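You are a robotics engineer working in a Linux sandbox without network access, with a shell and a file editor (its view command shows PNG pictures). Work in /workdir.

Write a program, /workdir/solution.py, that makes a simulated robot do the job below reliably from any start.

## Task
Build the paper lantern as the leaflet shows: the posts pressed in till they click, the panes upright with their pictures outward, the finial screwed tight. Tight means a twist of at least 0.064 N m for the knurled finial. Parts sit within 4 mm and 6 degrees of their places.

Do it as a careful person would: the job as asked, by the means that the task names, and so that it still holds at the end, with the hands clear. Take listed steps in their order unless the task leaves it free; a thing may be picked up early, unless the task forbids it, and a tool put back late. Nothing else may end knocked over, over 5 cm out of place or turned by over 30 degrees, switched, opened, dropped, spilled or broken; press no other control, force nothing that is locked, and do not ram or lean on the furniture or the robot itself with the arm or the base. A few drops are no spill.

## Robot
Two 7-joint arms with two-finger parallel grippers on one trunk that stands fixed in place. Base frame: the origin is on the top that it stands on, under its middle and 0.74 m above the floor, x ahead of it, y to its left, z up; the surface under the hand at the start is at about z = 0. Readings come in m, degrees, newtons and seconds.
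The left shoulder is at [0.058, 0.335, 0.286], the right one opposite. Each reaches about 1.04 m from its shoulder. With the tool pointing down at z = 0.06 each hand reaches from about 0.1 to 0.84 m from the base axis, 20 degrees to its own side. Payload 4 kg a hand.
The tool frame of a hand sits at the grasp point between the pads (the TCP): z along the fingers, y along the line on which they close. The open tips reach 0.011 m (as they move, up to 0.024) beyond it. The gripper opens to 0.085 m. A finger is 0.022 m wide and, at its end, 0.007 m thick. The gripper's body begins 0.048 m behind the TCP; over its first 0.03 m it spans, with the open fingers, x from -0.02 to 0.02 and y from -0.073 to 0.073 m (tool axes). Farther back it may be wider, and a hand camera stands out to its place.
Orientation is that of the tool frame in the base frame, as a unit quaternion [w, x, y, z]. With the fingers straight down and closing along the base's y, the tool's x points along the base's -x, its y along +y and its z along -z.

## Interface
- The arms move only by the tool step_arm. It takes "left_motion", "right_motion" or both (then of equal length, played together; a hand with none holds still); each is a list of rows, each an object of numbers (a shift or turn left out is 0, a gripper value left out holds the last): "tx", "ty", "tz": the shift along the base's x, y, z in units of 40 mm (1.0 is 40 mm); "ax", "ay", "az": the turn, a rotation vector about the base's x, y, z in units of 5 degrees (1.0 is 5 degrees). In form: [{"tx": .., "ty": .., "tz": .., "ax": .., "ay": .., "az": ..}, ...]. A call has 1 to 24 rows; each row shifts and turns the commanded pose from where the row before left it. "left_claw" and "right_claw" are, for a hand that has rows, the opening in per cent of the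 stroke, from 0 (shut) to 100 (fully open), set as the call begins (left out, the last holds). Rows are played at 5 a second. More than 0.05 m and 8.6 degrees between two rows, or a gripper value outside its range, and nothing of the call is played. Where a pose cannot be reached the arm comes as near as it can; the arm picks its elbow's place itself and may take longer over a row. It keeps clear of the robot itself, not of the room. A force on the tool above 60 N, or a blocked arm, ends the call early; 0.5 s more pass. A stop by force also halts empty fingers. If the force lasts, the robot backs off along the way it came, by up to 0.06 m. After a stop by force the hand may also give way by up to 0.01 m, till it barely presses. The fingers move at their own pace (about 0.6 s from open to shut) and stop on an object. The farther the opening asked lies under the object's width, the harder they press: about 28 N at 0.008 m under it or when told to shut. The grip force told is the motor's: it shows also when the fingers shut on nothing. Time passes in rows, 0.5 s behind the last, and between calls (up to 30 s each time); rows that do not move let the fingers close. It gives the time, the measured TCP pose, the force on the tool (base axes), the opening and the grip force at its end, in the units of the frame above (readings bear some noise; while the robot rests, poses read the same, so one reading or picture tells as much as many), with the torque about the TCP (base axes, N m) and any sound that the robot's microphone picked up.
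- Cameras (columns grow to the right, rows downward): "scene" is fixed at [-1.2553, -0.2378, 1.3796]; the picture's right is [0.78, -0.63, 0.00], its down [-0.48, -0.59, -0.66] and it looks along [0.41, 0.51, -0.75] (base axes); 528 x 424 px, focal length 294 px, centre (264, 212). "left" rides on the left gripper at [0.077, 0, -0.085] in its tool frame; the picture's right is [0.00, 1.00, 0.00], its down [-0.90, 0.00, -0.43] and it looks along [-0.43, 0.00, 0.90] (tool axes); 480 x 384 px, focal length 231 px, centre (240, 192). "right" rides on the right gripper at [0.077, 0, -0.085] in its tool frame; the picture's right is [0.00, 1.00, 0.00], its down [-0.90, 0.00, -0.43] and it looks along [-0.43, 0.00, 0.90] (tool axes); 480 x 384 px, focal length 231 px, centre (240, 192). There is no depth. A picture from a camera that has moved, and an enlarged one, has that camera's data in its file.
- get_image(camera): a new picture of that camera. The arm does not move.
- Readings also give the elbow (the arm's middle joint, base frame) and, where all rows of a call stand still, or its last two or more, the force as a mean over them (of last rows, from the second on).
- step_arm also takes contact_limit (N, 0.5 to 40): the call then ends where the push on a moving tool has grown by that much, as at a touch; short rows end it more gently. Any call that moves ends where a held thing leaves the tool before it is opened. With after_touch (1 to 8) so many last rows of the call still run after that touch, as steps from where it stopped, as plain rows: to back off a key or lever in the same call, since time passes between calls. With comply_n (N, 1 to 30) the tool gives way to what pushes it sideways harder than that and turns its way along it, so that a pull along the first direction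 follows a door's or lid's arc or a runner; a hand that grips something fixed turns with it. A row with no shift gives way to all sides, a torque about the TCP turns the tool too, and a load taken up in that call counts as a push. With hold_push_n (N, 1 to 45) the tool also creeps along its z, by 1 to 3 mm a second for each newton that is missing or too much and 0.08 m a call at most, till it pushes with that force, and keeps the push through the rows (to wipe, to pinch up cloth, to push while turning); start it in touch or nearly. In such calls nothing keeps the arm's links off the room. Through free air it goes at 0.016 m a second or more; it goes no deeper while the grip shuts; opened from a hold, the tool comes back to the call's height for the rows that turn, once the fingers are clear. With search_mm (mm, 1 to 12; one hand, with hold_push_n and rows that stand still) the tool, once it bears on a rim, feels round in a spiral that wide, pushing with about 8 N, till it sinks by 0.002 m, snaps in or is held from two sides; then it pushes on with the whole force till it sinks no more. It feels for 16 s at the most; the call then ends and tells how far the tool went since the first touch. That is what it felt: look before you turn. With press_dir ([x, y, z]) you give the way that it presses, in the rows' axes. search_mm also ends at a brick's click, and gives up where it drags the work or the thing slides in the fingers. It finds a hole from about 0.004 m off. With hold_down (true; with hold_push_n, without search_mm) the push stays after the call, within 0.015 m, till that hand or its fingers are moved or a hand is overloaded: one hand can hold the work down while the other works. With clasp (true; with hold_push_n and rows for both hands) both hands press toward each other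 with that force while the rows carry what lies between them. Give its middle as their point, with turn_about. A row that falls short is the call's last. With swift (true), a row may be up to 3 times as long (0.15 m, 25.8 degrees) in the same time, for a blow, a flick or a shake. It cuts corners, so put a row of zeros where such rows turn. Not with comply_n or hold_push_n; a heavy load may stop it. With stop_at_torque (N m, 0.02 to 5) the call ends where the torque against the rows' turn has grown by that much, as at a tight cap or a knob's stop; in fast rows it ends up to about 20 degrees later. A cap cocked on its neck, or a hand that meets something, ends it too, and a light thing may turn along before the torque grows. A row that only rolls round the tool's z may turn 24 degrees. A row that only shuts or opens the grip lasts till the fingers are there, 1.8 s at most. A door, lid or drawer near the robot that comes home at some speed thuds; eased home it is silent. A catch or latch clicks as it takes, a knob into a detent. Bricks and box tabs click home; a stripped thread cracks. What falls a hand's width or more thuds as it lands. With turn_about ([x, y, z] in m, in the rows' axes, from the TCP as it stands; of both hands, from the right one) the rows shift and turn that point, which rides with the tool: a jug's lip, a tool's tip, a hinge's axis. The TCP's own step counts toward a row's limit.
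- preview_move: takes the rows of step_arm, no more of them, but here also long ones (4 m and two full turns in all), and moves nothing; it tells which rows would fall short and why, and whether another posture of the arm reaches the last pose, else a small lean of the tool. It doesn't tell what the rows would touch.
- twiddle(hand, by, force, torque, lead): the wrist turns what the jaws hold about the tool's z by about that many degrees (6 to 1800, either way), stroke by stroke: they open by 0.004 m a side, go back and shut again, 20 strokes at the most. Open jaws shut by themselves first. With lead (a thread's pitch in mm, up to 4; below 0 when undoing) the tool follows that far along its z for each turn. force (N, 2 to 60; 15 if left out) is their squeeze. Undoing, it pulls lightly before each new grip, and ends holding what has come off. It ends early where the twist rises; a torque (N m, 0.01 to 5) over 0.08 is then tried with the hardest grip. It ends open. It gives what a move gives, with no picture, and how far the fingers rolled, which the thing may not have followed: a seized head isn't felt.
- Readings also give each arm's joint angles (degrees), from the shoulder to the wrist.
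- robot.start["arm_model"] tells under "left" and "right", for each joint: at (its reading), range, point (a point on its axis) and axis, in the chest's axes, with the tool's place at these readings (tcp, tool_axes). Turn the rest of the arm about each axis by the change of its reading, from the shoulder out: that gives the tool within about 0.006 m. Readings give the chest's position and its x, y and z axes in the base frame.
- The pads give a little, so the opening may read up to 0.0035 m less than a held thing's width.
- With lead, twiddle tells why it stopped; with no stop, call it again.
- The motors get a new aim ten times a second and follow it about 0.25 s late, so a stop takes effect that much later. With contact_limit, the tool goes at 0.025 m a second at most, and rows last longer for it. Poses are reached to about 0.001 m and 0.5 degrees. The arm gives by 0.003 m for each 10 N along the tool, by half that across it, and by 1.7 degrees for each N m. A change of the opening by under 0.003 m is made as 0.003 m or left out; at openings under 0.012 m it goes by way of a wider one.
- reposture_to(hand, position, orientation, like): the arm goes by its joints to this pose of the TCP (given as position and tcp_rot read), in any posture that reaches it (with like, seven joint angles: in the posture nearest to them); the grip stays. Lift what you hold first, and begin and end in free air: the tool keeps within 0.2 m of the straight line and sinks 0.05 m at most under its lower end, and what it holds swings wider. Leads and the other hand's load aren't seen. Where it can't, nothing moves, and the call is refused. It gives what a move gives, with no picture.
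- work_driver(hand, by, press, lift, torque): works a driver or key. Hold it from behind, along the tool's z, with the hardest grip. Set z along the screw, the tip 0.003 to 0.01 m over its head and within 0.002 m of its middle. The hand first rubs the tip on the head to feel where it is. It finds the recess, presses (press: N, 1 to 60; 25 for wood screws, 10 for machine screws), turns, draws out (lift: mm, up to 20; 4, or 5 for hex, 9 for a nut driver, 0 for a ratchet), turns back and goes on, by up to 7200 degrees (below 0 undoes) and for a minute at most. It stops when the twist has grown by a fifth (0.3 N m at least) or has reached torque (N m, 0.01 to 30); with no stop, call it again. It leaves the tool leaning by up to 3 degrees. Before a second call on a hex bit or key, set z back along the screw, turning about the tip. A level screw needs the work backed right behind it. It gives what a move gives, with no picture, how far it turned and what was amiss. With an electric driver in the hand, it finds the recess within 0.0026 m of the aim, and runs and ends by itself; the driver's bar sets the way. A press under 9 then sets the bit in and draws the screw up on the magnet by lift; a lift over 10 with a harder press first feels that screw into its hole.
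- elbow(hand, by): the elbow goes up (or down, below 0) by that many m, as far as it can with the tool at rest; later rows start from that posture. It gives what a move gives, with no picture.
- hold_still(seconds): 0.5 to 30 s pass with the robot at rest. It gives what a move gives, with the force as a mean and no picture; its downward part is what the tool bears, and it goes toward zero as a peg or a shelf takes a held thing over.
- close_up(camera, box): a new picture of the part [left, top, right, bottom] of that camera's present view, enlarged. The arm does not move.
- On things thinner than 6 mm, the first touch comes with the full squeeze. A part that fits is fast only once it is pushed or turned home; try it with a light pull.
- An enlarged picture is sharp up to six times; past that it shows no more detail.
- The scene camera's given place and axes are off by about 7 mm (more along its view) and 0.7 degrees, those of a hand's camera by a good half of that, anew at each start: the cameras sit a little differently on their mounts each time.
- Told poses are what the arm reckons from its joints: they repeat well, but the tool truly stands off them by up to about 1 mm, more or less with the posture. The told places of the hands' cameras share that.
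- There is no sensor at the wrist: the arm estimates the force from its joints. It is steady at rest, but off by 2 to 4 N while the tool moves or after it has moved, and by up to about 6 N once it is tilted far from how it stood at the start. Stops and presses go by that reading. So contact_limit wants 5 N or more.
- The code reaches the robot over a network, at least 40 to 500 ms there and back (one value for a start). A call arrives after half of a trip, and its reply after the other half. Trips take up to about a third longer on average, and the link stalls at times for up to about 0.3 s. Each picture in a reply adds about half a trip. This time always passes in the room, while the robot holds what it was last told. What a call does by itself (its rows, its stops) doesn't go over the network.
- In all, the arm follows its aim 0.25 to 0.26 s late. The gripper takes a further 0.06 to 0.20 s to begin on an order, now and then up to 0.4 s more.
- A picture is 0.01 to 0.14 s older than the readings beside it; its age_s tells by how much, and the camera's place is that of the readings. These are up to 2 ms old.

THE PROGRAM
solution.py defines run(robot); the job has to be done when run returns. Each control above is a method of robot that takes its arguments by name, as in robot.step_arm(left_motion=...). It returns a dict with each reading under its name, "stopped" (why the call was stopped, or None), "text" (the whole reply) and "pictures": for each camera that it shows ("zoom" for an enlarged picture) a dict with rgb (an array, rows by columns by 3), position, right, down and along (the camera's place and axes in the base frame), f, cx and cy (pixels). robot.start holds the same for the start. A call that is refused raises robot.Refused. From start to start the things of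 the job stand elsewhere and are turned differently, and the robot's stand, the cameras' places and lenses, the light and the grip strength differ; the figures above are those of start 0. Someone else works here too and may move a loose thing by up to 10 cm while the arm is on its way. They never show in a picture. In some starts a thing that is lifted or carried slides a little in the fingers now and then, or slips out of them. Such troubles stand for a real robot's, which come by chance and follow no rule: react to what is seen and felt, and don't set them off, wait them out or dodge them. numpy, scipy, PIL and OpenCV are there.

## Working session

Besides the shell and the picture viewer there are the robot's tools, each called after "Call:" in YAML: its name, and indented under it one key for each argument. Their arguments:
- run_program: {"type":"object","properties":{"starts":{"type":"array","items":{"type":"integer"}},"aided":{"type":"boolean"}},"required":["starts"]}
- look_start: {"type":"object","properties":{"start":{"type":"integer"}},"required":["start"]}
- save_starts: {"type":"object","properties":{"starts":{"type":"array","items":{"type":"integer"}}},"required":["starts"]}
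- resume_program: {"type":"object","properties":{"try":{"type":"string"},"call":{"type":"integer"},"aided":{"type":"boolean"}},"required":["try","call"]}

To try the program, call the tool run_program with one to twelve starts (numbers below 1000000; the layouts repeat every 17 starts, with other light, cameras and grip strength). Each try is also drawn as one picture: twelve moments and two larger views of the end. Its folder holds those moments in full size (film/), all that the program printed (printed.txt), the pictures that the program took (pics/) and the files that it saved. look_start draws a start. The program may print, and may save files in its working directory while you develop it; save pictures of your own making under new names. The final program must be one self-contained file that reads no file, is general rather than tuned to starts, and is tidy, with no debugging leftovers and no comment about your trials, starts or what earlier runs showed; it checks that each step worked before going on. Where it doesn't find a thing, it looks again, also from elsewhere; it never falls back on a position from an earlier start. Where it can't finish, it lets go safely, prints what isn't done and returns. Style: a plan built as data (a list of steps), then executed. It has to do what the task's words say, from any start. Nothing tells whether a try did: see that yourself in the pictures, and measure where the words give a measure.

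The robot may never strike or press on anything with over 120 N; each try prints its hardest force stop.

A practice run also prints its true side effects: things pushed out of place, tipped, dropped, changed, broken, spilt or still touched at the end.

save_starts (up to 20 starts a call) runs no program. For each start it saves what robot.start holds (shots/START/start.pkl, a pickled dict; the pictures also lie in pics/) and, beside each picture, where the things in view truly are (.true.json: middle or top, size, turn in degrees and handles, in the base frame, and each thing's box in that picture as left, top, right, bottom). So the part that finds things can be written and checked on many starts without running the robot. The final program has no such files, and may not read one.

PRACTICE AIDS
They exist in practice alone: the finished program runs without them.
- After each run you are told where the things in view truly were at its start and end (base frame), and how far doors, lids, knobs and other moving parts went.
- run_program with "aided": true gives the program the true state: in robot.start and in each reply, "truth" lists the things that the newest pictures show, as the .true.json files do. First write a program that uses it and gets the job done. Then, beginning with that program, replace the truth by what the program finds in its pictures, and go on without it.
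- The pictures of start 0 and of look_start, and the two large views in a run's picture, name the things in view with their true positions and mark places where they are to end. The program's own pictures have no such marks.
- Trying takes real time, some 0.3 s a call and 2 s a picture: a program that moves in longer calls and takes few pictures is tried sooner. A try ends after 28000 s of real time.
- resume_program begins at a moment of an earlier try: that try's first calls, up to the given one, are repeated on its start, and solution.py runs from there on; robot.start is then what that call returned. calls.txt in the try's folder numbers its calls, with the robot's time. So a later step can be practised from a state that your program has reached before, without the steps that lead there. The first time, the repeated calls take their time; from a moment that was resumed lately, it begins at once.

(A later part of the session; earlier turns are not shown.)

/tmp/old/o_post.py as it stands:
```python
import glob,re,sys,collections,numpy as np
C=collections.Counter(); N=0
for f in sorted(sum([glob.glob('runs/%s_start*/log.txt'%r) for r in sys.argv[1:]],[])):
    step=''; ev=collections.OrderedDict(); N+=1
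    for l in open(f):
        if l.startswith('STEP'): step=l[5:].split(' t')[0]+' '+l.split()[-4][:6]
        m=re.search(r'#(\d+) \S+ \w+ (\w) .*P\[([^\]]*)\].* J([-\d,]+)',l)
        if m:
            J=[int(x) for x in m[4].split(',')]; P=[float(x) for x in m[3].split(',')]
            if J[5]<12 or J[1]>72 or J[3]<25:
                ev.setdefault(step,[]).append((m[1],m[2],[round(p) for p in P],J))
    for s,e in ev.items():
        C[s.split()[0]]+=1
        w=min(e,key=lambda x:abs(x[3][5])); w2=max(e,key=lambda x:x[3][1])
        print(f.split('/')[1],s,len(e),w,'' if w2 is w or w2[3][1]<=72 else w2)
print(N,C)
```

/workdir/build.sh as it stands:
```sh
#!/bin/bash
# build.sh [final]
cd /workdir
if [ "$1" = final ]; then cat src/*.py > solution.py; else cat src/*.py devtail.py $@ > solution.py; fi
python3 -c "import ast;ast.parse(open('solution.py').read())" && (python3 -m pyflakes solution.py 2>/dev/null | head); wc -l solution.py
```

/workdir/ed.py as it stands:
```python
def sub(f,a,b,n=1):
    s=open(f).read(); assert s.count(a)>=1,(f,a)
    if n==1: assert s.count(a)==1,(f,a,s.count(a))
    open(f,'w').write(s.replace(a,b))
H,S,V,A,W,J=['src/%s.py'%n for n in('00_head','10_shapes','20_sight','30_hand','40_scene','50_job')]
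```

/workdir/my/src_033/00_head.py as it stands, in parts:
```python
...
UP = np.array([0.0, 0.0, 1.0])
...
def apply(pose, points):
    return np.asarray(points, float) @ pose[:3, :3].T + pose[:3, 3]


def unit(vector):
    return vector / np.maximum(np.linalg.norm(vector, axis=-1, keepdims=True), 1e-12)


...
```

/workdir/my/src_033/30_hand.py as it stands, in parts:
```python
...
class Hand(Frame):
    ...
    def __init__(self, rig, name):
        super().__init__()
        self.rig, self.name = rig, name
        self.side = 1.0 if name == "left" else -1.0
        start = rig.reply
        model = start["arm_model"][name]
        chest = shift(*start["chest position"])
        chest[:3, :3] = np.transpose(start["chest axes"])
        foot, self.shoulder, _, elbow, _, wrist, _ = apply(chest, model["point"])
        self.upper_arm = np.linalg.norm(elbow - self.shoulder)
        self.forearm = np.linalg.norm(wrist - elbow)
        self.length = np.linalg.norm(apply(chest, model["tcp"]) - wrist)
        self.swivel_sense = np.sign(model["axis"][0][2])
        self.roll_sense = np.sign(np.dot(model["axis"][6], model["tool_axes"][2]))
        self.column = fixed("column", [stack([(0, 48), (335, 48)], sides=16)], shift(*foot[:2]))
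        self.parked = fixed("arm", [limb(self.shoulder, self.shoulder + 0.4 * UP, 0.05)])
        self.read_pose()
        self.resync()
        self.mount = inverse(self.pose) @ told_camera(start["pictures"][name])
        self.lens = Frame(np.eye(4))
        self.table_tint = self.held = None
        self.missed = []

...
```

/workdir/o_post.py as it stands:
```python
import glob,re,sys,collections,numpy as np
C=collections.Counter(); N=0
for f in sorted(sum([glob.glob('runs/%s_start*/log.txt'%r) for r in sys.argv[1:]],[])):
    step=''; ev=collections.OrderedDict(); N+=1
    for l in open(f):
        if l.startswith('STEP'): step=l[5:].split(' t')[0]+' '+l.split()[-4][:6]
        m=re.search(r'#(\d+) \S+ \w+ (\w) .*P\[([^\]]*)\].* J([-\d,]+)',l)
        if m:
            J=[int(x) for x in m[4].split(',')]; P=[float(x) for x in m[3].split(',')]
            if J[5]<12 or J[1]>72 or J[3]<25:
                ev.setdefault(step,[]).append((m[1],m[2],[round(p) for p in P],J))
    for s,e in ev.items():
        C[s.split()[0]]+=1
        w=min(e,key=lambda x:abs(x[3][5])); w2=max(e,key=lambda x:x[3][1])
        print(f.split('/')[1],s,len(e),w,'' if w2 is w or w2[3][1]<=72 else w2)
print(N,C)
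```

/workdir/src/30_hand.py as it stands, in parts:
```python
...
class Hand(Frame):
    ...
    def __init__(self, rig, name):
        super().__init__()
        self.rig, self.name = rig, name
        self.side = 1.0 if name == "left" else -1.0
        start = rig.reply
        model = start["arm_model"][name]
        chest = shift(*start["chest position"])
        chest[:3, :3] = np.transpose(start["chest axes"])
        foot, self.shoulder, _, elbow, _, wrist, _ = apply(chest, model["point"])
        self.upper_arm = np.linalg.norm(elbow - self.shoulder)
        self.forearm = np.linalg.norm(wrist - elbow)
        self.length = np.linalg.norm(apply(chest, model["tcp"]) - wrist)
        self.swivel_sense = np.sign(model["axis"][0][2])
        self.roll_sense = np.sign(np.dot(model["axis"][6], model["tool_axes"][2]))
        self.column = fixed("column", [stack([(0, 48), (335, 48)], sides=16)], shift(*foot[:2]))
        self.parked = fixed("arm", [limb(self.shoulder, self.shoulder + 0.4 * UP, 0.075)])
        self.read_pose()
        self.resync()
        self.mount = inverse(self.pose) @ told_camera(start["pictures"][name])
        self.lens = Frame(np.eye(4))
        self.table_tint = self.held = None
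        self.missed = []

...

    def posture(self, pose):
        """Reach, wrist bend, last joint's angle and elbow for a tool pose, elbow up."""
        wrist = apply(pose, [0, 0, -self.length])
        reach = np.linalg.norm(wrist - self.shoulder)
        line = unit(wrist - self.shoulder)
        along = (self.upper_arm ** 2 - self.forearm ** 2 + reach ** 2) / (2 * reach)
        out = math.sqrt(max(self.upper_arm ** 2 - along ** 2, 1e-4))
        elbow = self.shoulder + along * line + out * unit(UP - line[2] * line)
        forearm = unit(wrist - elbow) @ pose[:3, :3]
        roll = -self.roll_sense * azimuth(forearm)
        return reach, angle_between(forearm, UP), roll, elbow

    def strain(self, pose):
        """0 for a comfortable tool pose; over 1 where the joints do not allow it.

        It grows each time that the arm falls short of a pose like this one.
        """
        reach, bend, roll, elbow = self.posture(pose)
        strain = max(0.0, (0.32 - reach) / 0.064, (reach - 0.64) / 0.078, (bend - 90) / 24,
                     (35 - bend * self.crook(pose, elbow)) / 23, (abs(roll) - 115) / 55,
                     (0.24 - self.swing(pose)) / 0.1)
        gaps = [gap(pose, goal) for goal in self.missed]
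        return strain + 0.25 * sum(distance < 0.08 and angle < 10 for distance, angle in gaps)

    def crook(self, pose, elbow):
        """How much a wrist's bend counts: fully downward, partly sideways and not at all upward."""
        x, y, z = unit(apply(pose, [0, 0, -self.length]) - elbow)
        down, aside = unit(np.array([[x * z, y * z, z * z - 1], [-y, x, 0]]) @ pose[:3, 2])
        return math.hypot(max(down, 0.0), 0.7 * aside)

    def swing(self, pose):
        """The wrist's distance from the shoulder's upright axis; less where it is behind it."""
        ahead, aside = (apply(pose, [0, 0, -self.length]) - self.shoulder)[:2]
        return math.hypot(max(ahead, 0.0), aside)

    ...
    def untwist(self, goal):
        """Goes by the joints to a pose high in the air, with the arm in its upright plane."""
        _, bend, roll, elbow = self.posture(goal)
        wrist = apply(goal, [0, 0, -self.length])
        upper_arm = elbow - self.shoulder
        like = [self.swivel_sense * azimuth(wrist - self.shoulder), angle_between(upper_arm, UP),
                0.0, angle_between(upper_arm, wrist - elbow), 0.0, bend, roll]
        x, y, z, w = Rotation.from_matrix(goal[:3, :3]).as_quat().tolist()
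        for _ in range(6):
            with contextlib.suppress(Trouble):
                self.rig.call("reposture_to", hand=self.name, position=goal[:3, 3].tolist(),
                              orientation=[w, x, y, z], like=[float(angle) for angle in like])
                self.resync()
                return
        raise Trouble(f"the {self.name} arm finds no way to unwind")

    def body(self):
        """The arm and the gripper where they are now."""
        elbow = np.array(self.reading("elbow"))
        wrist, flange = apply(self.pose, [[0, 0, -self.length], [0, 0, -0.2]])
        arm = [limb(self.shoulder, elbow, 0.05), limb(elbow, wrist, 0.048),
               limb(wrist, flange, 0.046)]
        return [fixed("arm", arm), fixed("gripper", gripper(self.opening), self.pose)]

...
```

```bash
cd /workdir && cat > /tmp/e1.py <<'EOF'
from ed import *
sub(A,"self.shoulder + 0.4 * UP, 0.075)","self.shoulder + 0.4 * UP, 0.05)")
sub(A,'''    def posture(self, pose):
        """Reach, wrist bend, last joint's angle and elbow for a tool pose, elbow up."""
        wrist = apply(pose, [0, 0, -self.length])
''','''    def wrist(self, pose):
        return apply(pose, [0, 0, -self.length])

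    def posture(self, pose):
        """Reach, wrist bend, last joint's angle and elbow for a tool pose, elbow up."""
        wrist = self.wrist(pose)
''')
sub(A,'''        reach, bend, roll, elbow = self.posture(pose)
        strain = max(''','''        reach, bend, roll, elbow = self.posture(pose)
        off_other_shoulder = np.linalg.norm(self.wrist(pose) - self.shoulder * [1, -1, 1])
        strain = max(''')
sub(A,"(0.24 - self.swing(pose)) / 0.1)","(0.24 - self.swing(pose)) / 0.1, (0.17 - off_other_shoulder) / 0.03)")
sub(A,"unit(apply(pose, [0, 0, -self.length]) - elbow)","unit(self.wrist(pose) - elbow)")
sub(A,"(apply(pose, [0, 0, -self.length]) - self.shoulder)[:2]","(self.wrist(pose) - self.shoulder)[:2]")
sub(A,'''        wrist = apply(goal, [0, 0, -self.length])
        upper_arm = elbow - self.shoulder
''','''        wrist, upper_arm = self.wrist(goal), elbow - self.shoulder
''')
sub(A,"wrist, flange = apply(self.pose, [[0, 0, -self.length], [0, 0, -0.2]])","wrist, flange = self.wrist(self.pose), apply(self.pose, [0, 0, -0.2])")
EOF
PYTHONPATH=. python3 /tmp/e1.py && ./build.sh && (python3 o_feas.py 1 3 4 7 > /tmp/fa.txt & python3 o_feas.py 8 10 12 16 > /tmp/fb.txt; wait); cat /tmp/fa.txt /tmp/fb.txt | grep -vxFf /tmp/feas_old.txt
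```

```text
2812 solution.py
     [191. 406.] r14  r14  l29  r30  l29  r30  r14  r14 
3 posts l14  l00  l00  l00  tea r00  roof r00 
     [280. 318.] l15  l15  l15  l15  r15  l15  l15  l15 
     [282. 418.] l00  l00  l15  l15  l15  l15  l15  l00 
     [249. 378.] r14  l15^ l29  l29  l29  r14  r14  r14 
```

```bash
cd /workdir && time python3 o_chain.py f 100
```

```text
[('1:FLS', 2), ('1:FS', 4), ('1:LS', 26), ('1:S', 18), ('2:FFFFF', 1), ('2:FLS', 12), ('2:LS', 37)]
real	6m38.450s
user	13m9.391s
sys	0m0.607s
```

```bash
cd /workdir && cat my/x_short.py && ./build.sh my/x_short.py
```

```text
PLAN[:]=PLAN[:5]+PLAN[-1:]
2814 solution.py
```

Call:
run_program:
  starts: [256,242,217,238,239,244,250,258,259,260,261,262]
  aided: true

```text
start 256: the program ran to its end; ended at 347 s after 198 calls; force stops 0; side effects: none; picture: runs/035_start256/film.png
truly, at the start (base frame, m): star pane middle [0.268, 0.406, 0.058], turned -90.0 degrees; tree pane middle [0.194, 0.29, 0.058], turned -90.0 degrees; moon pane middle [0.194, 0.406, 0.058], turned -90.0 degrees; house pane middle [0.274, 0.29, 0.058], turned -90.0 degrees; lantern roof middle [0.378, -0.084, 0.029], turned -174.0 degrees; grooved post middle [0.211, -0.047, 0.069], turned -126.0 degrees; grooved post middle [0.26, -0.082, 0.069], turned -126.0 degrees; grooved post middle [0.176, -0.096, 0.069], turned -126.0 degrees; grooved post middle [0.225, -0.131, 0.069], turned -126.0 degrees; knurled finial middle [0.437, 0.182, 0.012], turned 46.0 degrees; leaflet middle [0.604, 0.08, 0.133], turned -90.0 degrees; lantern base middle [0.3, 0.1, 0.013], turned -90.0 degrees; post rack middle [0.218, -0.089, 0.011], turned -126.0 degrees; pane rack middle [0.231, 0.348, 0.011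], turned -90.0 degrees; folded pink t-shirt middle [0.539, 0.435, 0.031], turned 91.0 degrees; folded pink t-shirt middle [0.54, 0.444, 0.01], turned 89.0 degrees
truly, at the end (base frame, m): battery tea light middle [0.242, -0.277, 0.019], turned 176.0 degrees; star pane middle [0.268, 0.406, 0.058], turned -90.0 degrees; tree pane middle [0.194, 0.29, 0.058], turned -90.0 degrees; moon pane middle [0.194, 0.406, 0.058], turned -90.0 degrees; house pane middle [0.274, 0.29, 0.058], turned -90.0 degrees; lantern roof middle [0.378, -0.084, 0.029], turned -174.0 degrees; grooved post middle [0.211, -0.047, 0.069], turned -126.0 degrees; grooved post middle [0.26, -0.082, 0.069], turned -126.0 degrees; grooved post middle [0.176, -0.096, 0.069], turned -126.0 degrees; grooved post middle [0.225, -0.131, 0.069], turned -126.0 degrees; knurled finial middle [0.45, -0.38, 0.016], turned 106.0 degrees; teal pen cap middle [0.501, -0.574, 0.036], turned 90.0 degrees; leaflet middle [0.297, -0.785, 0.133], turned 90.0 degrees; folded pink t-shirt middle [0.539, 0.435, 0.031], turned 91.0 degrees; peg board middle [0.53, -0.6, 0.012], turned 90.0 degrees; brass ring middle [0.56, -0.574, 0.016], turned 90.0 degrees
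standing the finial up: the left hand does not get to where it should
The lantern is built.

start 242: the program ran to its end; ended at 241 s after 142 calls; force stops 0; side effects: none; picture: runs/035_start242/film.png
truly, at the start (base frame, m): battery tea light middle [0.424, -0.031, 0.019], turned 100.0 degrees; star pane middle [0.246, 0.296, 0.058], turned -85.0 degrees; tree pane middle [0.182, 0.174, 0.058], turned -85.0 degrees; moon pane middle [0.172, 0.289, 0.058], turned -85.0 degrees; house pane middle [0.262, 0.181, 0.058], turned -85.0 degrees; lantern roof middle [0.414, -0.256, 0.029], turned -87.0 degrees; grooved post middle [0.239, -0.281, 0.069], turned -83.0 degrees; grooved post middle [0.299, -0.274, 0.069], turned -83.0 degrees; grooved post middle [0.246, -0.34, 0.069], turned -83.0 degrees; grooved post middle [0.306, -0.333, 0.069], turned -83.0 degrees; lantern base middle [0.3, 0.0, 0.013], turned -90.0 degrees; leaflet middle [0.604, -0.02, 0.133], turned -90.0 degrees; post rack middle [0.272, -0.307, 0.011], turned -83.0 degrees; pane rack middle [0.214, 0.235, 0.011], turned -85.0 degrees; folded pink t-shirt middle [0.539, 0.335, 0.031], turned 91.0 degrees
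truly, at the end (base frame, m): battery tea light middle [0.424, -0.031, 0.019], turned 100.0 degrees; star pane middle [0.246, 0.296, 0.058], turned -85.0 degrees; tree pane middle [0.182, 0.174, 0.058], turned -85.0 degrees; moon pane middle [0.172, 0.289, 0.058], turned -85.0 degrees; house pane middle [0.262, 0.181, 0.058], turned -85.0 degrees; lantern roof middle [0.414, -0.256, 0.029], turned -87.0 degrees; grooved post middle [0.239, -0.281, 0.069], turned -83.0 degrees; grooved post middle [0.299, -0.274, 0.069], turned -83.0 degrees; grooved post middle [0.246, -0.34, 0.069], turned -83.0 degrees; grooved post middle [0.306, -0.333, 0.069], turned -83.0 degrees; knurled finial middle [0.44, 0.158, 0.016], turned -65.0 degrees; teal pen cap middle [0.501, -0.674, 0.036], turned 90.0 degrees; pink t-shirt middle [0.528, 0.684, 0.03], its own corners (two of the hem, then the upper outer ends) [[0.563, 0.672, 0.002], [0.554, 0.614, 0.002], [0.573, 0.651, 0.023], [0.494, 0.683, 0.002]], the middle of its top edge [0.496, 0.62, 0.002], 21% lying open
The lantern is built.

start 217: the program ran to its end; ended at 238 s after 143 calls; force stops 0; side effects: none; picture: runs/035_start217/film.png
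truly, at the start (base frame, m): battery tea light middle [0.37, 0.046, 0.019], turned -123.0 degrees; star pane middle [0.259, 0.411, 0.058], turned -107.0 degrees; tree pane middle [0.154, 0.321, 0.058], turned -107.0 degrees; moon pane middle [0.187, 0.432, 0.058], turned -107.0 degrees; house pane middle [0.231, 0.298, 0.058], turned -107.0 degrees; lantern roof middle [0.334, -0.174, 0.029], turned -88.0 degrees; grooved post middle [0.157, -0.019, 0.069], turned -118.0 degrees; grooved post middle [0.21, -0.047, 0.069], turned -118.0 degrees; grooved post middle [0.129, -0.072, 0.069], turned -118.0 degrees; grooved post middle [0.182, -0.1, 0.069], turned -118.0 degrees; knurled finial middle [0.379, 0.119, 0.012], turned -10.0 degrees; folded pink t-shirt middle [0.489, 0.435, 0.031], turned 91.0 degrees; folded pink t-shirt middle [0.49, 0.443, 0.01], turned 89.0 degrees; leaflet middle [0.554, 0.08, 0.133], turned -90.0 degrees; lantern base middle [0.25, 0.1, 0.013], turned -90.0 degrees; post rack middle [0.169, -0.06, 0.011], turned -118.0 degrees
truly, at the end (base frame, m): battery tea light middle [0.37, 0.046, 0.019], turned -123.0 degrees; star pane middle [0.259, 0.411, 0.058], turned -107.0 degrees; tree pane middle [0.154, 0.321, 0.058], turned -107.0 degrees; moon pane middle [0.187, 0.432, 0.058], turned -107.0 degrees; house pane middle [0.231, 0.298, 0.058], turned -107.0 degrees; lantern roof middle [0.334, -0.174, 0.029], turned -88.0 degrees; grooved post middle [0.157, -0.019, 0.069], turned -118.0 degrees; grooved post middle [0.21, -0.047, 0.069], turned -118.0 degrees; grooved post middle [0.129, -0.072, 0.069], turned -118.0 degrees; grooved post middle [0.182, -0.1, 0.069], turned -118.0 degrees; knurled finial middle [0.4, 0.18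, 0.016], turned -169.0 degrees; teal pen cap middle [0.451, -0.574, 0.036], turned 90.0 degrees; leaflet middle [0.246, -0.785, 0.133], turned 90.0 degrees; brass ring middle [0.51, -0.574, 0.016], turned 90.0 degrees; folded pink t-shirt middle [0.489, 0.435, 0.031], turned 91.0 degrees; peg board middle [0.48, -0.6, 0.012], turned 90.0 degrees
The lantern is built.

start 238: the program ran to its end; ended at 192 s after 110 calls; force stops 0; side effects: none; picture: runs/035_start238/film.png
truly, at the start (base frame, m): battery tea light middle [0.337, 0.007, 0.019], turned 74.0 degrees; star pane middle [0.427, 0.345, 0.058], turned -157.0 degrees; tree pane middle [0.291, 0.368, 0.058], turned -157.0 degrees; moon pane middle [0.398, 0.413, 0.058], turned -157.0 degrees; house pane middle [0.323, 0.294, 0.058], turned -157.0 degrees; lantern roof middle [0.211, -0.069, 0.029], turned -117.0 degrees; grooved post middle [0.075, 0.158, 0.069], turned -120.0 degrees; grooved post middle [0.127, 0.128, 0.069], turned -120.0 degrees; grooved post middle [0.045, 0.106, 0.069], turned -120.0 degrees; grooved post middle [0.097, 0.076, 0.069], turned -120.0 degrees; knurled finial middle [0.209, -0.229, 0.012], turned 171.0 degrees; leaflet middle [0.483, -0.088, 0.133], turned -135.0 degrees; lantern base middle [0.283, 0.141, 0.013], turned -135.0 degrees; pane rack middle [0.359, 0.356, 0.011], turned -157.0 degrees; post rack middle [0.086, 0.117, 0.011], turned -120.0 degrees; folded pink t-shirt middle [0.689, 0.209, 0.031], turned 46.0 degrees
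truly, at the end (base frame, m): battery tea light middle [0.337, 0.007, 0.019], turned 74.0 degrees; star pane middle [0.427, 0.345, 0.058], turned -157.0 degrees; tree pane middle [0.291, 0.368, 0.058], turned -157.0 degrees; moon pane middle [0.398, 0.413, 0.058], turned -157.0 degrees; house pane middle [0.323, 0.294, 0.058], turned -157.0 degrees; lantern roof middle [0.211, -0.069, 0.029], turned -117.0 degrees; grooved post middle [0.075, 0.158, 0.069], turned -120.0 degrees; grooved post middle [0.127, 0.128, 0.069], turned -120.0 degrees; grooved post middle [0.045, 0.106, 0.069], turned -120.0 degrees; grooved post middle [0.097, 0.076, 0.069], turned -120.0 degrees; knurled finial middle [0.469, 0.111, 0.016], turned 60.0 degrees
The lantern is built.

start 239: the program ran to its end; ended at 324 s after 170 calls; force stops 0; side effects: none; picture: runs/035_start239/film.png
truly, at the start (base frame, m): star pane middle [0.268, 0.406, 0.058], turned -90.0 degrees; tree pane middle [0.194, 0.29, 0.058], turned -90.0 degrees; moon pane middle [0.194, 0.406, 0.058], turned -90.0 degrees; house pane middle [0.274, 0.29, 0.058], turned -90.0 degrees; lantern roof middle [0.378, -0.084, 0.029], turned -174.0 degrees; grooved post middle [0.211, -0.047, 0.069], turned -126.0 degrees; grooved post middle [0.259, -0.082, 0.069], turned -126.0 degrees; grooved post middle [0.176, -0.096, 0.069], turned -126.0 degrees; grooved post middle [0.224, -0.131, 0.069], turned -126.0 degrees; knurled finial middle [0.437, 0.181, 0.012], turned 46.0 degrees; folded pink t-shirt middle [0.539, 0.435, 0.031], turned 91.0 degrees; leaflet middle [0.604, 0.08, 0.133], turned -90.0 degrees; folded pink t-shirt middle [0.54, 0.443, 0.01], turned 89.0 degrees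; post rack middle [0.218, -0.089, 0.011], turned -126.0 degrees; lantern base middle [0.3, 0.1, 0.013], turned -90.0 degrees; pane rack middle [0.231, 0.348, 0.011], turned -90.0 degrees
truly, at the end (base frame, m): battery tea light middle [0.242, -0.278, 0.019], turned 176.0 degrees; star pane middle [0.268, 0.406, 0.058], turned -90.0 degrees; tree pane middle [0.194, 0.29, 0.058], turned -90.0 degrees; moon pane middle [0.194, 0.406, 0.058], turned -90.0 degrees; house pane middle [0.274, 0.29, 0.058], turned -90.0 degrees; lantern roof middle [0.378, -0.084, 0.029], turned -174.0 degrees; grooved post middle [0.211, -0.047, 0.069], turned -126.0 degrees; grooved post middle [0.259, -0.082, 0.069], turned -126.0 degrees; grooved post middle [0.176, -0.096, 0.069], turned -126.0 degrees; grooved post middle [0.224, -0.131, 0.069], turned -126.0 degrees; knurled finial middle [0.451, -0.369, 0.016], turned 82.0 degrees; teal pen cap middle [0.501, -0.574, 0.036], turned 90.0 degrees; leaflet middle [0.296, -0.785, 0.133], turned 90.0 degrees; folded pink t-shirt middle [0.539, 0.435, 0.031], turned 91.0 degrees; peg board middle [0.53, -0.6, 0.012], turned 90.0 degrees; brass ring middle [0.56, -0.574, 0.016], turned 90.0 degrees
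standing the finial up: the left hand does not get to where it should
The lantern is built.

start 244: the program ran to its end; ended at 227 s after 115 calls; force stops 0; side effects: none; picture: runs/035_start244/film.png
truly, at the start (base frame, m): battery tea light middle [0.181, -0.292, 0.019], turned 179.0 degrees; star pane middle [0.288, 0.358, 0.058], turned -98.0 degrees; tree pane middle [0.198, 0.253, 0.058], turned -98.0 degrees; moon pane middle [0.214, 0.368, 0.058], turned -98.0 degrees; house pane middle [0.277, 0.242, 0.058], turned -98.0 degrees; lantern roof middle [0.35, -0.175, 0.029], turned -80.0 degrees; grooved post middle [0.059, -0.129, 0.069], turned -73.0 degrees; grooved post middle [0.116, -0.111, 0.069], turned -73.0 degrees; grooved post middle [0.077, -0.186, 0.069], turned -73.0 degrees; knurled finial middle [0.366, 0.077, 0.012], turned -53.0 degrees; leaflet middle [0.554, 0.03, 0.133], turned -90.0 degrees; lantern base middle [0.25, 0.05, 0.013], turned -90.0 degrees; folded pink t-shirt middle [0.489, 0.385, 0.031], turned 91.0 degrees; pane rack middle [0.243, 0.306, 0.011], turned -98.0 degrees; folded pink t-shirt middle [0.49, 0.393, 0.01], turned 89.0 degrees
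truly, at the end (base frame, m): battery tea light middle [0.181, -0.292, 0.019], turned 179.0 degrees; star pane middle [0.288, 0.358, 0.058], turned -98.0 degrees; tree pane middle [0.198, 0.253, 0.058], turned -98.0 degrees; moon pane middle [0.214, 0.368, 0.058], turned -98.0 degrees; house pane middle [0.277, 0.242, 0.058], turned -98.0 degrees; lantern roof middle [0.35, -0.175, 0.029], turned -80.0 degrees; grooved post middle [0.059, -0.129, 0.069], turned -73.0 degrees; grooved post middle [0.116, -0.111, 0.069], turned -73.0 degrees; grooved post middle [0.077, -0.186, 0.069], turned -73.0 degrees; grooved post middle [0.134, -0.168, 0.069], turned -73.0 degrees; knurled finial middle [0.47, -0.38, 0.016], turned 150.0 degrees; teal pen cap middle [0.451, -0.624, 0.036], turned 90.0 degrees; brass ring middle [0.51, -0.624, 0.016], turned 90.0 degrees; peg board middle [0.48, -0.65, 0.012], turned 90.0 degrees; pink t-shirt middle [0.479, 0.733, 0.03], its own corners (two of the hem, then the upper outer ends) [[0.514, 0.722, 0.002], [0.504, 0.664, 0.002], [0.523, 0.701, 0.023], [0.444, 0.733, 0.002]], the middle of its top edge [0.446, 0.67, 0.002], 21% lying open; leaflet middle [0.246, -0.835, 0.133], turned 90.0 degrees
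The lantern is built.

start 250: the program ran to its end; ended at 178 s after 109 calls; force stops 0; side effects: none; picture: runs/035_start250/film.png
truly, at the start (base frame, m): battery tea light middle [0.175, 0.151, 0.019], turned 156.0 degrees; star pane middle [0.326, 0.373, 0.058], turned -94.0 degrees; tree pane middle [0.244, 0.262, 0.058], turned -94.0 degrees; moon pane middle [0.251, 0.378, 0.058], turned -94.0 degrees; house pane middle [0.324, 0.256, 0.058], turned -94.0 degrees; lantern roof middle [0.402, -0.109, 0.029], turned -88.0 degrees; grooved post middle [0.123, -0.08, 0.069], turned -62.0 degrees; grooved post middle [0.176, -0.052, 0.069], turned -62.0 degrees; grooved post middle [0.151, -0.133, 0.069], turned -62.0 degrees; grooved post middle [0.204, -0.105, 0.069], turned -62.0 degrees; knurled finial middle [0.459, 0.114, 0.012], turned -163.0 degrees; folded pink t-shirt middle [0.539, 0.435, 0.031], turned 91.0 degrees; folded pink t-shirt middle [0.54, 0.443, 0.01], turned 89.0 degrees; pink t-shirt middle [0.529, 0.783, 0.03], its own corners (two of the hem, then the upper outer ends) [[0.564, 0.772, 0.002], [0.554, 0.714, 0.002], [0.573, 0.751, 0.023], [0.494, 0.783, 0.002]], the middle of its top edge [0.496, 0.72, 0.002], 21% lying open; leaflet middle [0.604, 0.08, 0.133], turned -90.0 degrees; lantern base middle [0.3, 0.1, 0.013], turned -90.0 degrees
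truly, at the end (base frame, m): battery tea light middle [0.175, 0.151, 0.019], turned 156.0 degrees; star pane middle [0.326, 0.373, 0.058], turned -94.0 degrees; tree pane middle [0.244, 0.262, 0.058], turned -94.0 degrees; moon pane middle [0.251, 0.378, 0.058], turned -94.0 degrees; house pane middle [0.324, 0.256, 0.058], turned -94.0 degrees; lantern roof middle [0.402, -0.109, 0.029], turned -88.0 degrees; grooved post middle [0.123, -0.08, 0.069], turned -62.0 degrees; grooved post middle [0.176, -0.052, 0.069], turned -62.0 degrees; grooved post middle [0.151, -0.133, 0.069], turned -62.0 degrees; grooved post middle [0.204, -0.105, 0.069], turned -62.0 degrees; knurled finial middle [0.379, -0.402, 0.016], turned 64.0 degrees; teal pen cap middle [0.501, -0.574, 0.036], turned 90.0 degrees; leaflet middle [0.296, -0.785, 0.133], turned 90.0 degrees; peg board middle [0.53, -0.6, 0.012], turned 90.0 degrees; folded pink t-shirt middle [0.539, 0.435, 0.031], turned 91.0 degrees; brass ring middle [0.56, -0.574, 0.016], turned 90.0 degrees
The lantern is built.

start 258: the program ran to its end; ended at 194 s after 110 calls; force stops 0; side effects: none; picture: runs/035_start258/film.png
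truly, at the start (base frame, m): battery tea light middle [0.123, 0.056, 0.019], turned -147.0 degrees; star pane middle [0.365, 0.336, 0.058], turned -94.0 degrees; tree pane middle [0.284, 0.225, 0.058], turned -94.0 degrees; moon pane middle [0.291, 0.341, 0.058], turned -94.0 degrees; house pane middle [0.364, 0.22, 0.058], turned -94.0 degrees; lantern roof middle [0.366, -0.213, 0.029], turned -105.0 degrees; grooved post middle [0.235, -0.241, 0.069], turned -103.0 degrees; grooved post middle [0.163, -0.286, 0.069], turned -103.0 degrees; knurled finial middle [0.407, -0.074, 0.012], turned -117.0 degrees; leaflet middle [0.604, -0.02, 0.133], turned -90.0 degrees; lantern base middle [0.3, 0.0, 0.013], turned -90.0 degrees; pane rack middle [0.324, 0.28, 0.011], turned -94.0 degrees; folded pink t-shirt middle [0.539, 0.335, 0.031], turned 91.0 degrees; post rack middle [0.199, -0.263, 0.011], turned -103.0 degrees; folded pink t-shirt middle [0.54, 0.344, 0.01], turned 89.0 degrees
truly, at the end (base frame, m): battery tea light middle [0.123, 0.056, 0.019], turned -147.0 degrees; star pane middle [0.365, 0.336, 0.058], turned -94.0 degrees; tree pane middle [0.284, 0.225, 0.058], turned -94.0 degrees; moon pane middle [0.291, 0.341, 0.058], turned -94.0 degrees; house pane middle [0.364, 0.22, 0.058], turned -94.0 degrees; lantern roof middle [0.366, -0.213, 0.029], turned -105.0 degrees; grooved post middle [0.177, -0.227, 0.069], turned -103.0 degrees; grooved post middle [0.235, -0.241, 0.069], turned -103.0 degrees; grooved post middle [0.163, -0.286, 0.069], turned -103.0 degrees; grooved post middle [0.222, -0.299, 0.069], turned -103.0 degrees; knurled finial middle [0.32, 0.479, 0.016], turned 90.0 degrees; teal pen cap middle [0.501, -0.674,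 0.036], turned 90.0 degrees
The lantern is built.

start 259: the program ran to its end; ended at 256 s after 133 calls; force stops 0; side effects: none; picture: runs/035_start259/film.png
truly, at the start (base frame, m): battery tea light middle [0.424, -0.031, 0.019], turned 100.0 degrees; star pane middle [0.246, 0.296, 0.058], turned -85.0 degrees; tree pane middle [0.182, 0.174, 0.058], turned -85.0 degrees; moon pane middle [0.172, 0.289, 0.058], turned -85.0 degrees; house pane middle [0.262, 0.181, 0.058], turned -85.0 degrees; lantern roof middle [0.414, -0.256, 0.029], turned -87.0 degrees; grooved post middle [0.239, -0.281, 0.069], turned -83.0 degrees; grooved post middle [0.299, -0.274, 0.069], turned -83.0 degrees; grooved post middle [0.246, -0.34, 0.069], turned -83.0 degrees; grooved post middle [0.306, -0.333, 0.069], turned -83.0 degrees; leaflet middle [0.604, -0.02, 0.133], turned -90.0 degrees; lantern base middle [0.3, 0.0, 0.013], turned -90.0 degrees; teal pen cap middle [0.501, -0.674, 0.036], turned 90.0 degrees; brass ring middle [0.56, -0.674, 0.016], turned 90.0 degrees; folded pink t-shirt middle [0.539, 0.335, 0.031], turned 91.0 degrees; peg board middle [0.53, -0.7, 0.012], turned 90.0 degrees
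truly, at the end (base frame, m): battery tea light middle [0.424, -0.031, 0.019], turned 100.0 degrees; star pane middle [0.246, 0.296, 0.058], turned -85.0 degrees; tree pane middle [0.182, 0.174, 0.058], turned -85.0 degrees; moon pane middle [0.172, 0.289, 0.058], turned -85.0 degrees; house pane middle [0.262, 0.181, 0.058], turned -85.0 degrees; lantern roof middle [0.414, -0.256, 0.029], turned -87.0 degrees; grooved post middle [0.239, -0.281, 0.069], turned -83.0 degrees; grooved post middle [0.299, -0.274, 0.069], turned -83.0 degrees; grooved post middle [0.246, -0.34, 0.069], turned -83.0 degrees; grooved post middle [0.306, -0.333, 0.069], turned -83.0 degrees; knurled finial middle [0.44, 0.17, 0.016], turned -109.0 degrees; teal pen cap middle [0.501, -0.674, 0.036], turned 90.0 degrees; pink t-shirt middle [0.528, 0.684, 0.03], its own corners (two of the hem, then the upper outer ends) [[0.563, 0.672, 0.002], [0.554, 0.614, 0.002], [0.573, 0.651, 0.023], [0.494, 0.683, 0.002]], the middle of its top edge [0.496, 0.62, 0.002], 21% lying open
The lantern is built.

start 260: the program ran to its end; ended at 228 s after 158 calls; force stops 0; side effects: none; picture: runs/035_start260/film.png
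truly, at the start (base frame, m): battery tea light middle [0.253, -0.354, 0.019], turned -79.0 degrees; tree pane middle [0.186, 0.202, 0.058], turned -101.0 degrees; moon pane middle [0.208, 0.316, 0.058], turned -101.0 degrees; house pane middle [0.264, 0.187, 0.058], turned -101.0 degrees; lantern roof middle [0.417, -0.19, 0.029], turned 179.0 degrees; grooved post middle [0.25, -0.196, 0.069], turned -122.0 degrees; grooved post middle [0.301, -0.228, 0.069], turned -122.0 degrees; grooved post middle [0.219, -0.247, 0.069], turned -122.0 degrees; grooved post middle [0.269, -0.279, 0.069], turned -122.0 degrees; leaflet middle [0.593, -0.025, 0.133], turned -90.0 degrees; teal pen cap middle [0.501, -0.674, 0.036], turned 90.0 degrees; lantern base middle [0.3, 0.0, 0.013], turned -90.0 degrees; folded pink t-shirt middle [0.539, 0.335, 0.031], turned 91.0 degrees; folded pink t-shirt middle [0.54, 0.344, 0.01], turned 89.0 degrees; post rack middle [0.26, -0.237, 0.011], turned -122.0 degrees; brass ring middle [0.56, -0.674, 0.016], turned 90.0 degrees
truly, at the end (base frame, m): battery tea light middle [0.253, -0.354, 0.019], turned -79.0 degrees; star pane middle [0.281, 0.302, 0.058], turned -101.0 degrees; tree pane middle [0.186, 0.202, 0.058], turned -101.0 degrees; moon pane middle [0.208, 0.316, 0.058], turned -101.0 degrees; house pane middle [0.264, 0.187, 0.058], turned -101.0 degrees; lantern roof middle [0.417, -0.19, 0.029], turned 179.0 degrees; grooved post middle [0.25, -0.196, 0.069], turned -122.0 degrees; grooved post middle [0.301, -0.228, 0.069], turned -122.0 degrees; grooved post middle [0.219, -0.247, 0.069], turned -122.0 degrees; grooved post middle [0.269, -0.279, 0.069], turned -122.0 degrees; knurled finial middle [0.43,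 -0.491, 0.016], turned 105.0 degrees; teal pen cap middle [0.501, -0.674, 0.036], turned 90.0 degrees; pink t-shirt middle [0.528, 0.684, 0.03], its own corners (two of the hem, then the upper outer ends) [[0.563, 0.672, 0.002], [0.554, 0.614, 0.002], [0.573, 0.651, 0.023], [0.494, 0.683, 0.002]], the middle of its top edge [0.496, 0.62, 0.002], 21% lying open
The lantern is built.

start 261: the program ran to its end; ended at 282 s after 170 calls; force stops 0; side effects: none; picture: runs/035_start261/film.png
truly, at the start (base frame, m): star pane middle [0.287, 0.358, 0.058], turned -98.0 degrees; tree pane middle [0.198, 0.253, 0.058], turned -98.0 degrees; moon pane middle [0.214, 0.368, 0.058], turned -98.0 degrees; house pane middle [0.277, 0.243, 0.058], turned -98.0 degrees; lantern roof middle [0.35, -0.175, 0.029], turned -80.0 degrees; grooved post middle [0.059, -0.129, 0.069], turned -73.0 degrees; grooved post middle [0.117, -0.111, 0.069], turned -73.0 degrees; knurled finial middle [0.366, 0.077, 0.012], turned -53.0 degrees; leaflet middle [0.554, 0.03, 0.133], turned -90.0 degrees; folded pink t-shirt middle [0.489, 0.385, 0.031], turned 91.0 degrees; lantern base middle [0.25, 0.05, 0.013], turned -90.0 degrees; pane rack middle [0.243, 0.306, 0.011], turned -98.0 degrees; folded pink t-shirt middle [0.49, 0.394, 0.01], turned 89.0 degrees
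truly, at the end (base frame, m): battery tea light middle [0.181, -0.292, 0.019], turned 179.0 degrees; star pane middle [0.287, 0.358, 0.058], turned -98.0 degrees; tree pane middle [0.198, 0.253, 0.058], turned -98.0 degrees; moon pane middle [0.214, 0.368, 0.058], turned -98.0 degrees; house pane middle [0.277, 0.243, 0.058], turned -98.0 degrees; lantern roof middle [0.35, -0.175, 0.029], turned -80.0 degrees; grooved post middle [0.059, -0.129, 0.069], turned -73.0 degrees; grooved post middle [0.117, -0.111, 0.069], turned -73.0 degrees; grooved post middle [0.134, -0.168, 0.069], turned -73.0 degrees; knurled finial middle [0.402, 0.14, 0.016], turned -165.0 degrees; teal pen cap middle [0.451, -0.624, 0.036], turned 90.0 degrees; brass ring middle [0.51, -0.624, 0.016], turned 90.0 degrees; peg board middle [0.48, -0.65, 0.012], turned 90.0 degrees; pink t-shirt middle [0.478, 0.734, 0.03], its own corners (two of the hem, then the upper outer ends) [[0.513, 0.722, 0.002], [0.504, 0.664, 0.002], [0.522, 0.701, 0.023], [0.444, 0.733, 0.002]], the middle of its top edge [0.446, 0.67, 0.002], 21% lying open; leaflet middle [0.247, -0.835, 0.133], turned 90.0 degrees; folded pink t-shirt middle [0.489, 0.385, 0.031], turned 91.0 degrees
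The lantern is built.

start 262: the program ran to its end; ended at 245 s after 144 calls; force stops 0; side effects: none; picture: runs/035_start262/film.png
truly, at the start (base frame, m): battery tea light middle [0.38, -0.123, 0.019], turned 150.0 degrees; star pane middle [0.278, 0.317, 0.058], turned -58.0 degrees; tree pane middle [0.276, 0.179, 0.058], turned -58.0 degrees; moon pane middle [0.215, 0.278, 0.058], turned -58.0 degrees; house pane middle [0.344, 0.221, 0.058], turned -58.0 degrees; lantern roof middle [0.424, -0.25, 0.029], turned -83.0 degrees; grooved post middle [0.253, -0.238, 0.069], turned -107.0 degrees; grooved post middle [0.31, -0.256, 0.069], turned -107.0 degrees; grooved post middle [0.235, -0.295, 0.069], turned -107.0 degrees; grooved post middle [0.292, -0.313, 0.069], turned -107.0 degrees; leaflet middle [0.604, -0.02, 0.133], turned -90.0 degrees; post rack middle [0.272, -0.275, 0.011], turned -107.0 degrees; lantern base middle [0.3, 0.0, 0.013], turned -90.0 degrees; pane rack middle [0.277, 0.248, 0.011], turned -58.0 degrees; folded pink t-shirt middle [0.539, 0.335, 0.031], turned 91.0 degrees; folded pink t-shirt middle [0.54, 0.344, 0.01], turned 89.0 degrees
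truly, at the end (base frame, m): battery tea light middle [0.38, -0.123, 0.019], turned 150.0 degrees; star pane middle [0.278, 0.317, 0.058], turned -58.0 degrees; tree pane middle [0.276, 0.179, 0.058], turned -58.0 degrees; moon pane middle [0.215, 0.278, 0.058], turned -58.0 degrees; house pane middle [0.344, 0.221, 0.058], turned -58.0 degrees; lantern roof middle [0.424, -0.25, 0.029], turned -83.0 degrees; grooved post middle [0.253, -0.238, 0.069], turned -107.0 degrees; grooved post middle [0.31, -0.256, 0.069], turned -107.0 degrees; grooved post middle [0.235, -0.295, 0.069], turned -107.0 degrees; grooved post middle [0.292, -0.313, 0.069], turned -107.0 degrees; knurled finial middle [0.34, -0.509, 0.016], turned 73.0 degrees; teal pen cap middle [0.501, -0.674, 0.036], turned 90.0 degrees
The lantern is built.
```

```bash
cd /workdir && grep -l leant runs/035*/log.txt; python3 o_post.py 035; for r in 035_start256 035_start239; do echo == $r; n=$(grep -n TROUBLE runs/$r/log.txt | head -1 | cut -d: -f1); sed -n "$((n-18)),$((n+5))p" runs/$r/log.txt | cut -c1-200; done
```

```text
035_start239 standing up 5 ('143', 'r', [394, -37, 191], [14, 14, -25, 127, -10, 10, 24]) ('119', 'l', [429, -146, 99], [67, 83, 25, 7, 7, 118, -127])
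035_start244 standing up 1 ('97', 'l', [455, -371, 98], [99, 73, 54, 75, 9, 6, -73]) 
035_start250 standing up 6 ('82', 'r', [402, 96, 76], [-81, -53, -132, 118, 0, -8, -58]) 
035_start256 standing up 28 ('181', 'l', [424, -51, 195], [86, 24, 40, 123, -152, 0, 128]) ('123', 'l', [412, 185, 136], [-14, 88, -118, 112, -103, -117, 175])
035_start258 standing up 1 ('85', 'l', [379, -129, 76], [67, 73, -15, 40, 43, 104, -142]) 
035_start260 standing up 5 ('133', 'l', [430, -473, 23], [44, 81, -32, 52, -66, 14, 114]) ('130', 'l', [429, -472, 190], [34, 82, -82, 54, 74, 28, 6])
035_start262 standing up 1 ('119', 'r', [483, -439, 76], [58, 76, 79, 110, -40, 45, -62]) 
12 Counter({'standing': 7})
== 035_start256
      #67 t112.6 step r n9 {'right_claw': 100.0} P[197.5, -40.6, 216.0] F[0.3, -0.7, 0.9] w85.3/0 J58,15,-17,109,13,66,32 
      #68 t114.2 step r n5 {'right_claw': 100.0} P[228.0, -12.1, 216.5] F[0.4, 0.4, 0.1] w85.3/0 J57,22,-11,99,7,72,10 
   fit020 t114 post rack 0.93 (217.0 -88.2 -0.3|y54.2 t0.0) | post [-2.8,5.4,-0.3,0,0,-0.5] cpu0.0
   fit021 t114 post 0.88 (258.5 -81.3 10.4|y54.7 t0.2) post 0.84  post 0.90  post 0.85  | post[-0.1,0.4,0.7,0.1,-0.2,0.5] post[-0.1,0.7,0.6,0,-0.4,-0.8] post[-0.4,0.6,0.8,0,0,0.9] post[-0.2,0.7,0.7,0,
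STEP standing the finial up t114 call 69
      #71 t117.9 step r n11  P[284.5, -235.7, 297.5] F[0.6, 1.5, -1.3] w85.3/0 J31,-3,10,112,-1,77,-10 
      #72 t120.7 step r n11  P[341.9, -458.9, 378.9] F[0.1, 0.3, 0.1] w85.3/0 J7,-1,32,94,0,87,-31 
      #73 t122.5 step r n6  P[370.1, -570.2, 419.9] F[0.0, 0.8, -0.6] w85.3/0 J-1,11,46,76,-7,94,-44 
      #75 t126.4 step l n13 {'left_claw': 100.0} P[440.0, 171.5, 119.3] F[-1.3, -0.5, -0.7] w85.3/0 J8,32,-25,107,24,49,-127 
      #78 t129.6 step l n9 {'left_claw': 100.0} P[437.3, 168.4, 119.7] F[-0.9, -0.6, -0.1] w85.3/0 J-4,33,-42,112,37,45,-73 
      #79 t131.2 step l n5 {'left_claw': 100.0} P[436.4, 167.5, 119.4] F[-0.9, -0.7, -0.3] w85.3/0 J-13,36,-53,113,44,46,-45 
   search finial (430.0 178.0 0.0|y0.0 t0.0) 0.71
   search finial (424.5 171.0 11.6|y43.6 t90.0) 0.94
   search finial (437.2 172.4 18.2|y-58.3 t121.0) 0.83
   fit022 t131 finial 0.56 (431.6 177.0 0.2|y0.0 t0.0) | finia[1.6,-1.0,0.2,0,0,0] cpu0.1
   fit023 t131 finial 0.89 (425.6 170.9 11.9|y46.4 t90.0) | finia[0.6,0.4,0.2,0,0,2.8] cpu0.1
   fit024 t131 finial 0.39 (437.4 164.9 18.1|y-58.8 t121.0) | finia[0.3,-7.5,-0.1,0,0,-0.5] cpu0.1
  > stand_aside finial t131
   TROUBLE t131 no hand can take the finial where it is
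  > lay_aside finial t131
   grasp finial left pick (431.2 176.6 30.0|y-133.6 t180.0) strain 0.31 place (387.9 620.0 29.8|y-0.0 t180.0) strain 0.14 cpu0.3
      #82 t143.4 step l n11 {'left_claw': 54.1} P[432.2, 173.3, 106.4] F[-1.1, 0.7, 2.4] w46.4/0 J-21,50,-70,110,55,61,22 
      #83 t145.3 step l n6 {'left_claw': 54.1} P[430.8, 176.5, 100.4] F[0.1, -2.4, 0.5] w46.4/0 J-21,57,-77,110,61,68,54 
   fit025 t145 finial 0.95 (425.6 171.1 11.9|y46.5 t90.0) | finia[0,0.3,0.1,0,0,0.1] cpu0.1
== 035_start239
      #63 t122.4 step r n9 {'right_claw': 100.0} P[189.7, -81.2, 229.3] F[-0.8, -0.1, 0.0] w85.1/0 J37,3,-21,119,-4,59,105 
      #66 t126.5 step r n9 {'right_claw': 100.0} P[217.6, -70.7, 230.6] F[-1.0, 1.4, 0.2] w85.1/0 J38,3,-18,120,-3,54,39 
      #67 t128.4 step r n5 {'right_claw': 100.0} P[230.9, -65.7, 230.7] F[0.7, 0.5, -1.6] w85.1/0 J40,4,-17,118,1,53,2 
   fit020 t128 post rack 0.95 (215.8 -88.8 0.3|y54.0 t0.0) | post [-0.6,1.5,0.3,0,0,-0.7] cpu0.1
   fit021 t128 post 0.89 (257.8 -82.0 11.1|y54.2 t0.3) post 0.86  post 0.93  post 0.88  | post[0.1,0.1,0.8,0.3,-0.1,0.2] post[0.1,0.1,0.7,0.1,0.1,-1.1] post[0.1,0,0.7,0.2,-0.1,0.4] post[-0.1,0,0.4,0.1
STEP standing the finial up t128 call 68
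      #70 t133.1 step r n11  P[300.9, -318.1, 325.5] F[0.2, 0.3, 1.1] w85.1/0 J15,-12,9,113,3,75,-22 
      #71 t136.2 step r n11  P[370.3, -570.2, 420.9] F[1.1, -0.5, 1.4] w85.1/0 J-11,10,33,75,-4,95,-47 
      #73 t140.6 step l n13 {'left_claw': 100.0} P[426.5, 170.6, 120.3] F[-2.0, 0.6, -0.6] w85.1/0 J30,27,4,110,4,45,-109 
      #76 t144.7 step l n9 {'left_claw': 100.0} P[427.8, 172.4, 120.9] F[0.6, 0.6, -0.3] w85.1/0 J16,26,-14,114,15,38,-53 
      #77 t146.6 step l n5 {'left_claw': 100.0} P[428.9, 173.7, 121.4] F[-1.6, 0.7, -0.1] w85.1/0 J5,26,-24,115,19,37,-22 
   search finial (430.0 176.0 0.0|y0.0 t0.0) 0.69
   search finial (422.5 169.0 11.6|y43.6 t90.0) 0.92
   search finial (437.2 172.4 18.2|y-58.3 t121.0) 0.82
   fit022 t147 finial 0.57 (430.6 176.3 0.2|y0.0 t0.0) | finia[0.6,0.3,0.2,0,0,0] cpu0.1
   fit023 t147 finial 0.88 (424.6 170.2 12.0|y46.4 t90.0) | finia[1.6,1.7,0.3,0,0,2.8] cpu0.1
   fit024 t147 finial 0.40 (434.8 165.6 18.2|y-62.6 t121.0) | finia[-1.5,-6.3,0,0,0,-4.3] cpu0.1
  > stand_aside finial t147
   TROUBLE t147 no hand can take the finial where it is
  > lay_aside finial t147
   grasp finial left pick (430.1 176.0 30.1|y46.4 t180.0) strain 0.31 place (366.8 606.1 29.8|y150.0 t180.0) strain 0.28 cpu0.4
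      #80 t159.7 step l n9 {'left_claw': 54.1} P[430.7, 175.7, 100.1] F[-1.5, 1.6, -1.3] w46.4/0 J19,29,-5,112,4,39,-73 
   fit025 t160 finial 0.95 (424.4 170.1 11.9|y46.5 t90.0) | finia[-0.2,-0.1,-0.1,0,0,0.2] cpu0.1
      #83 t162.3 step l n3  P[429.8, 176.0, 74.6] F[-0.7, 0.8, 0.7] w46.4/0 J19,32,-4,114,4,34,-73 
```

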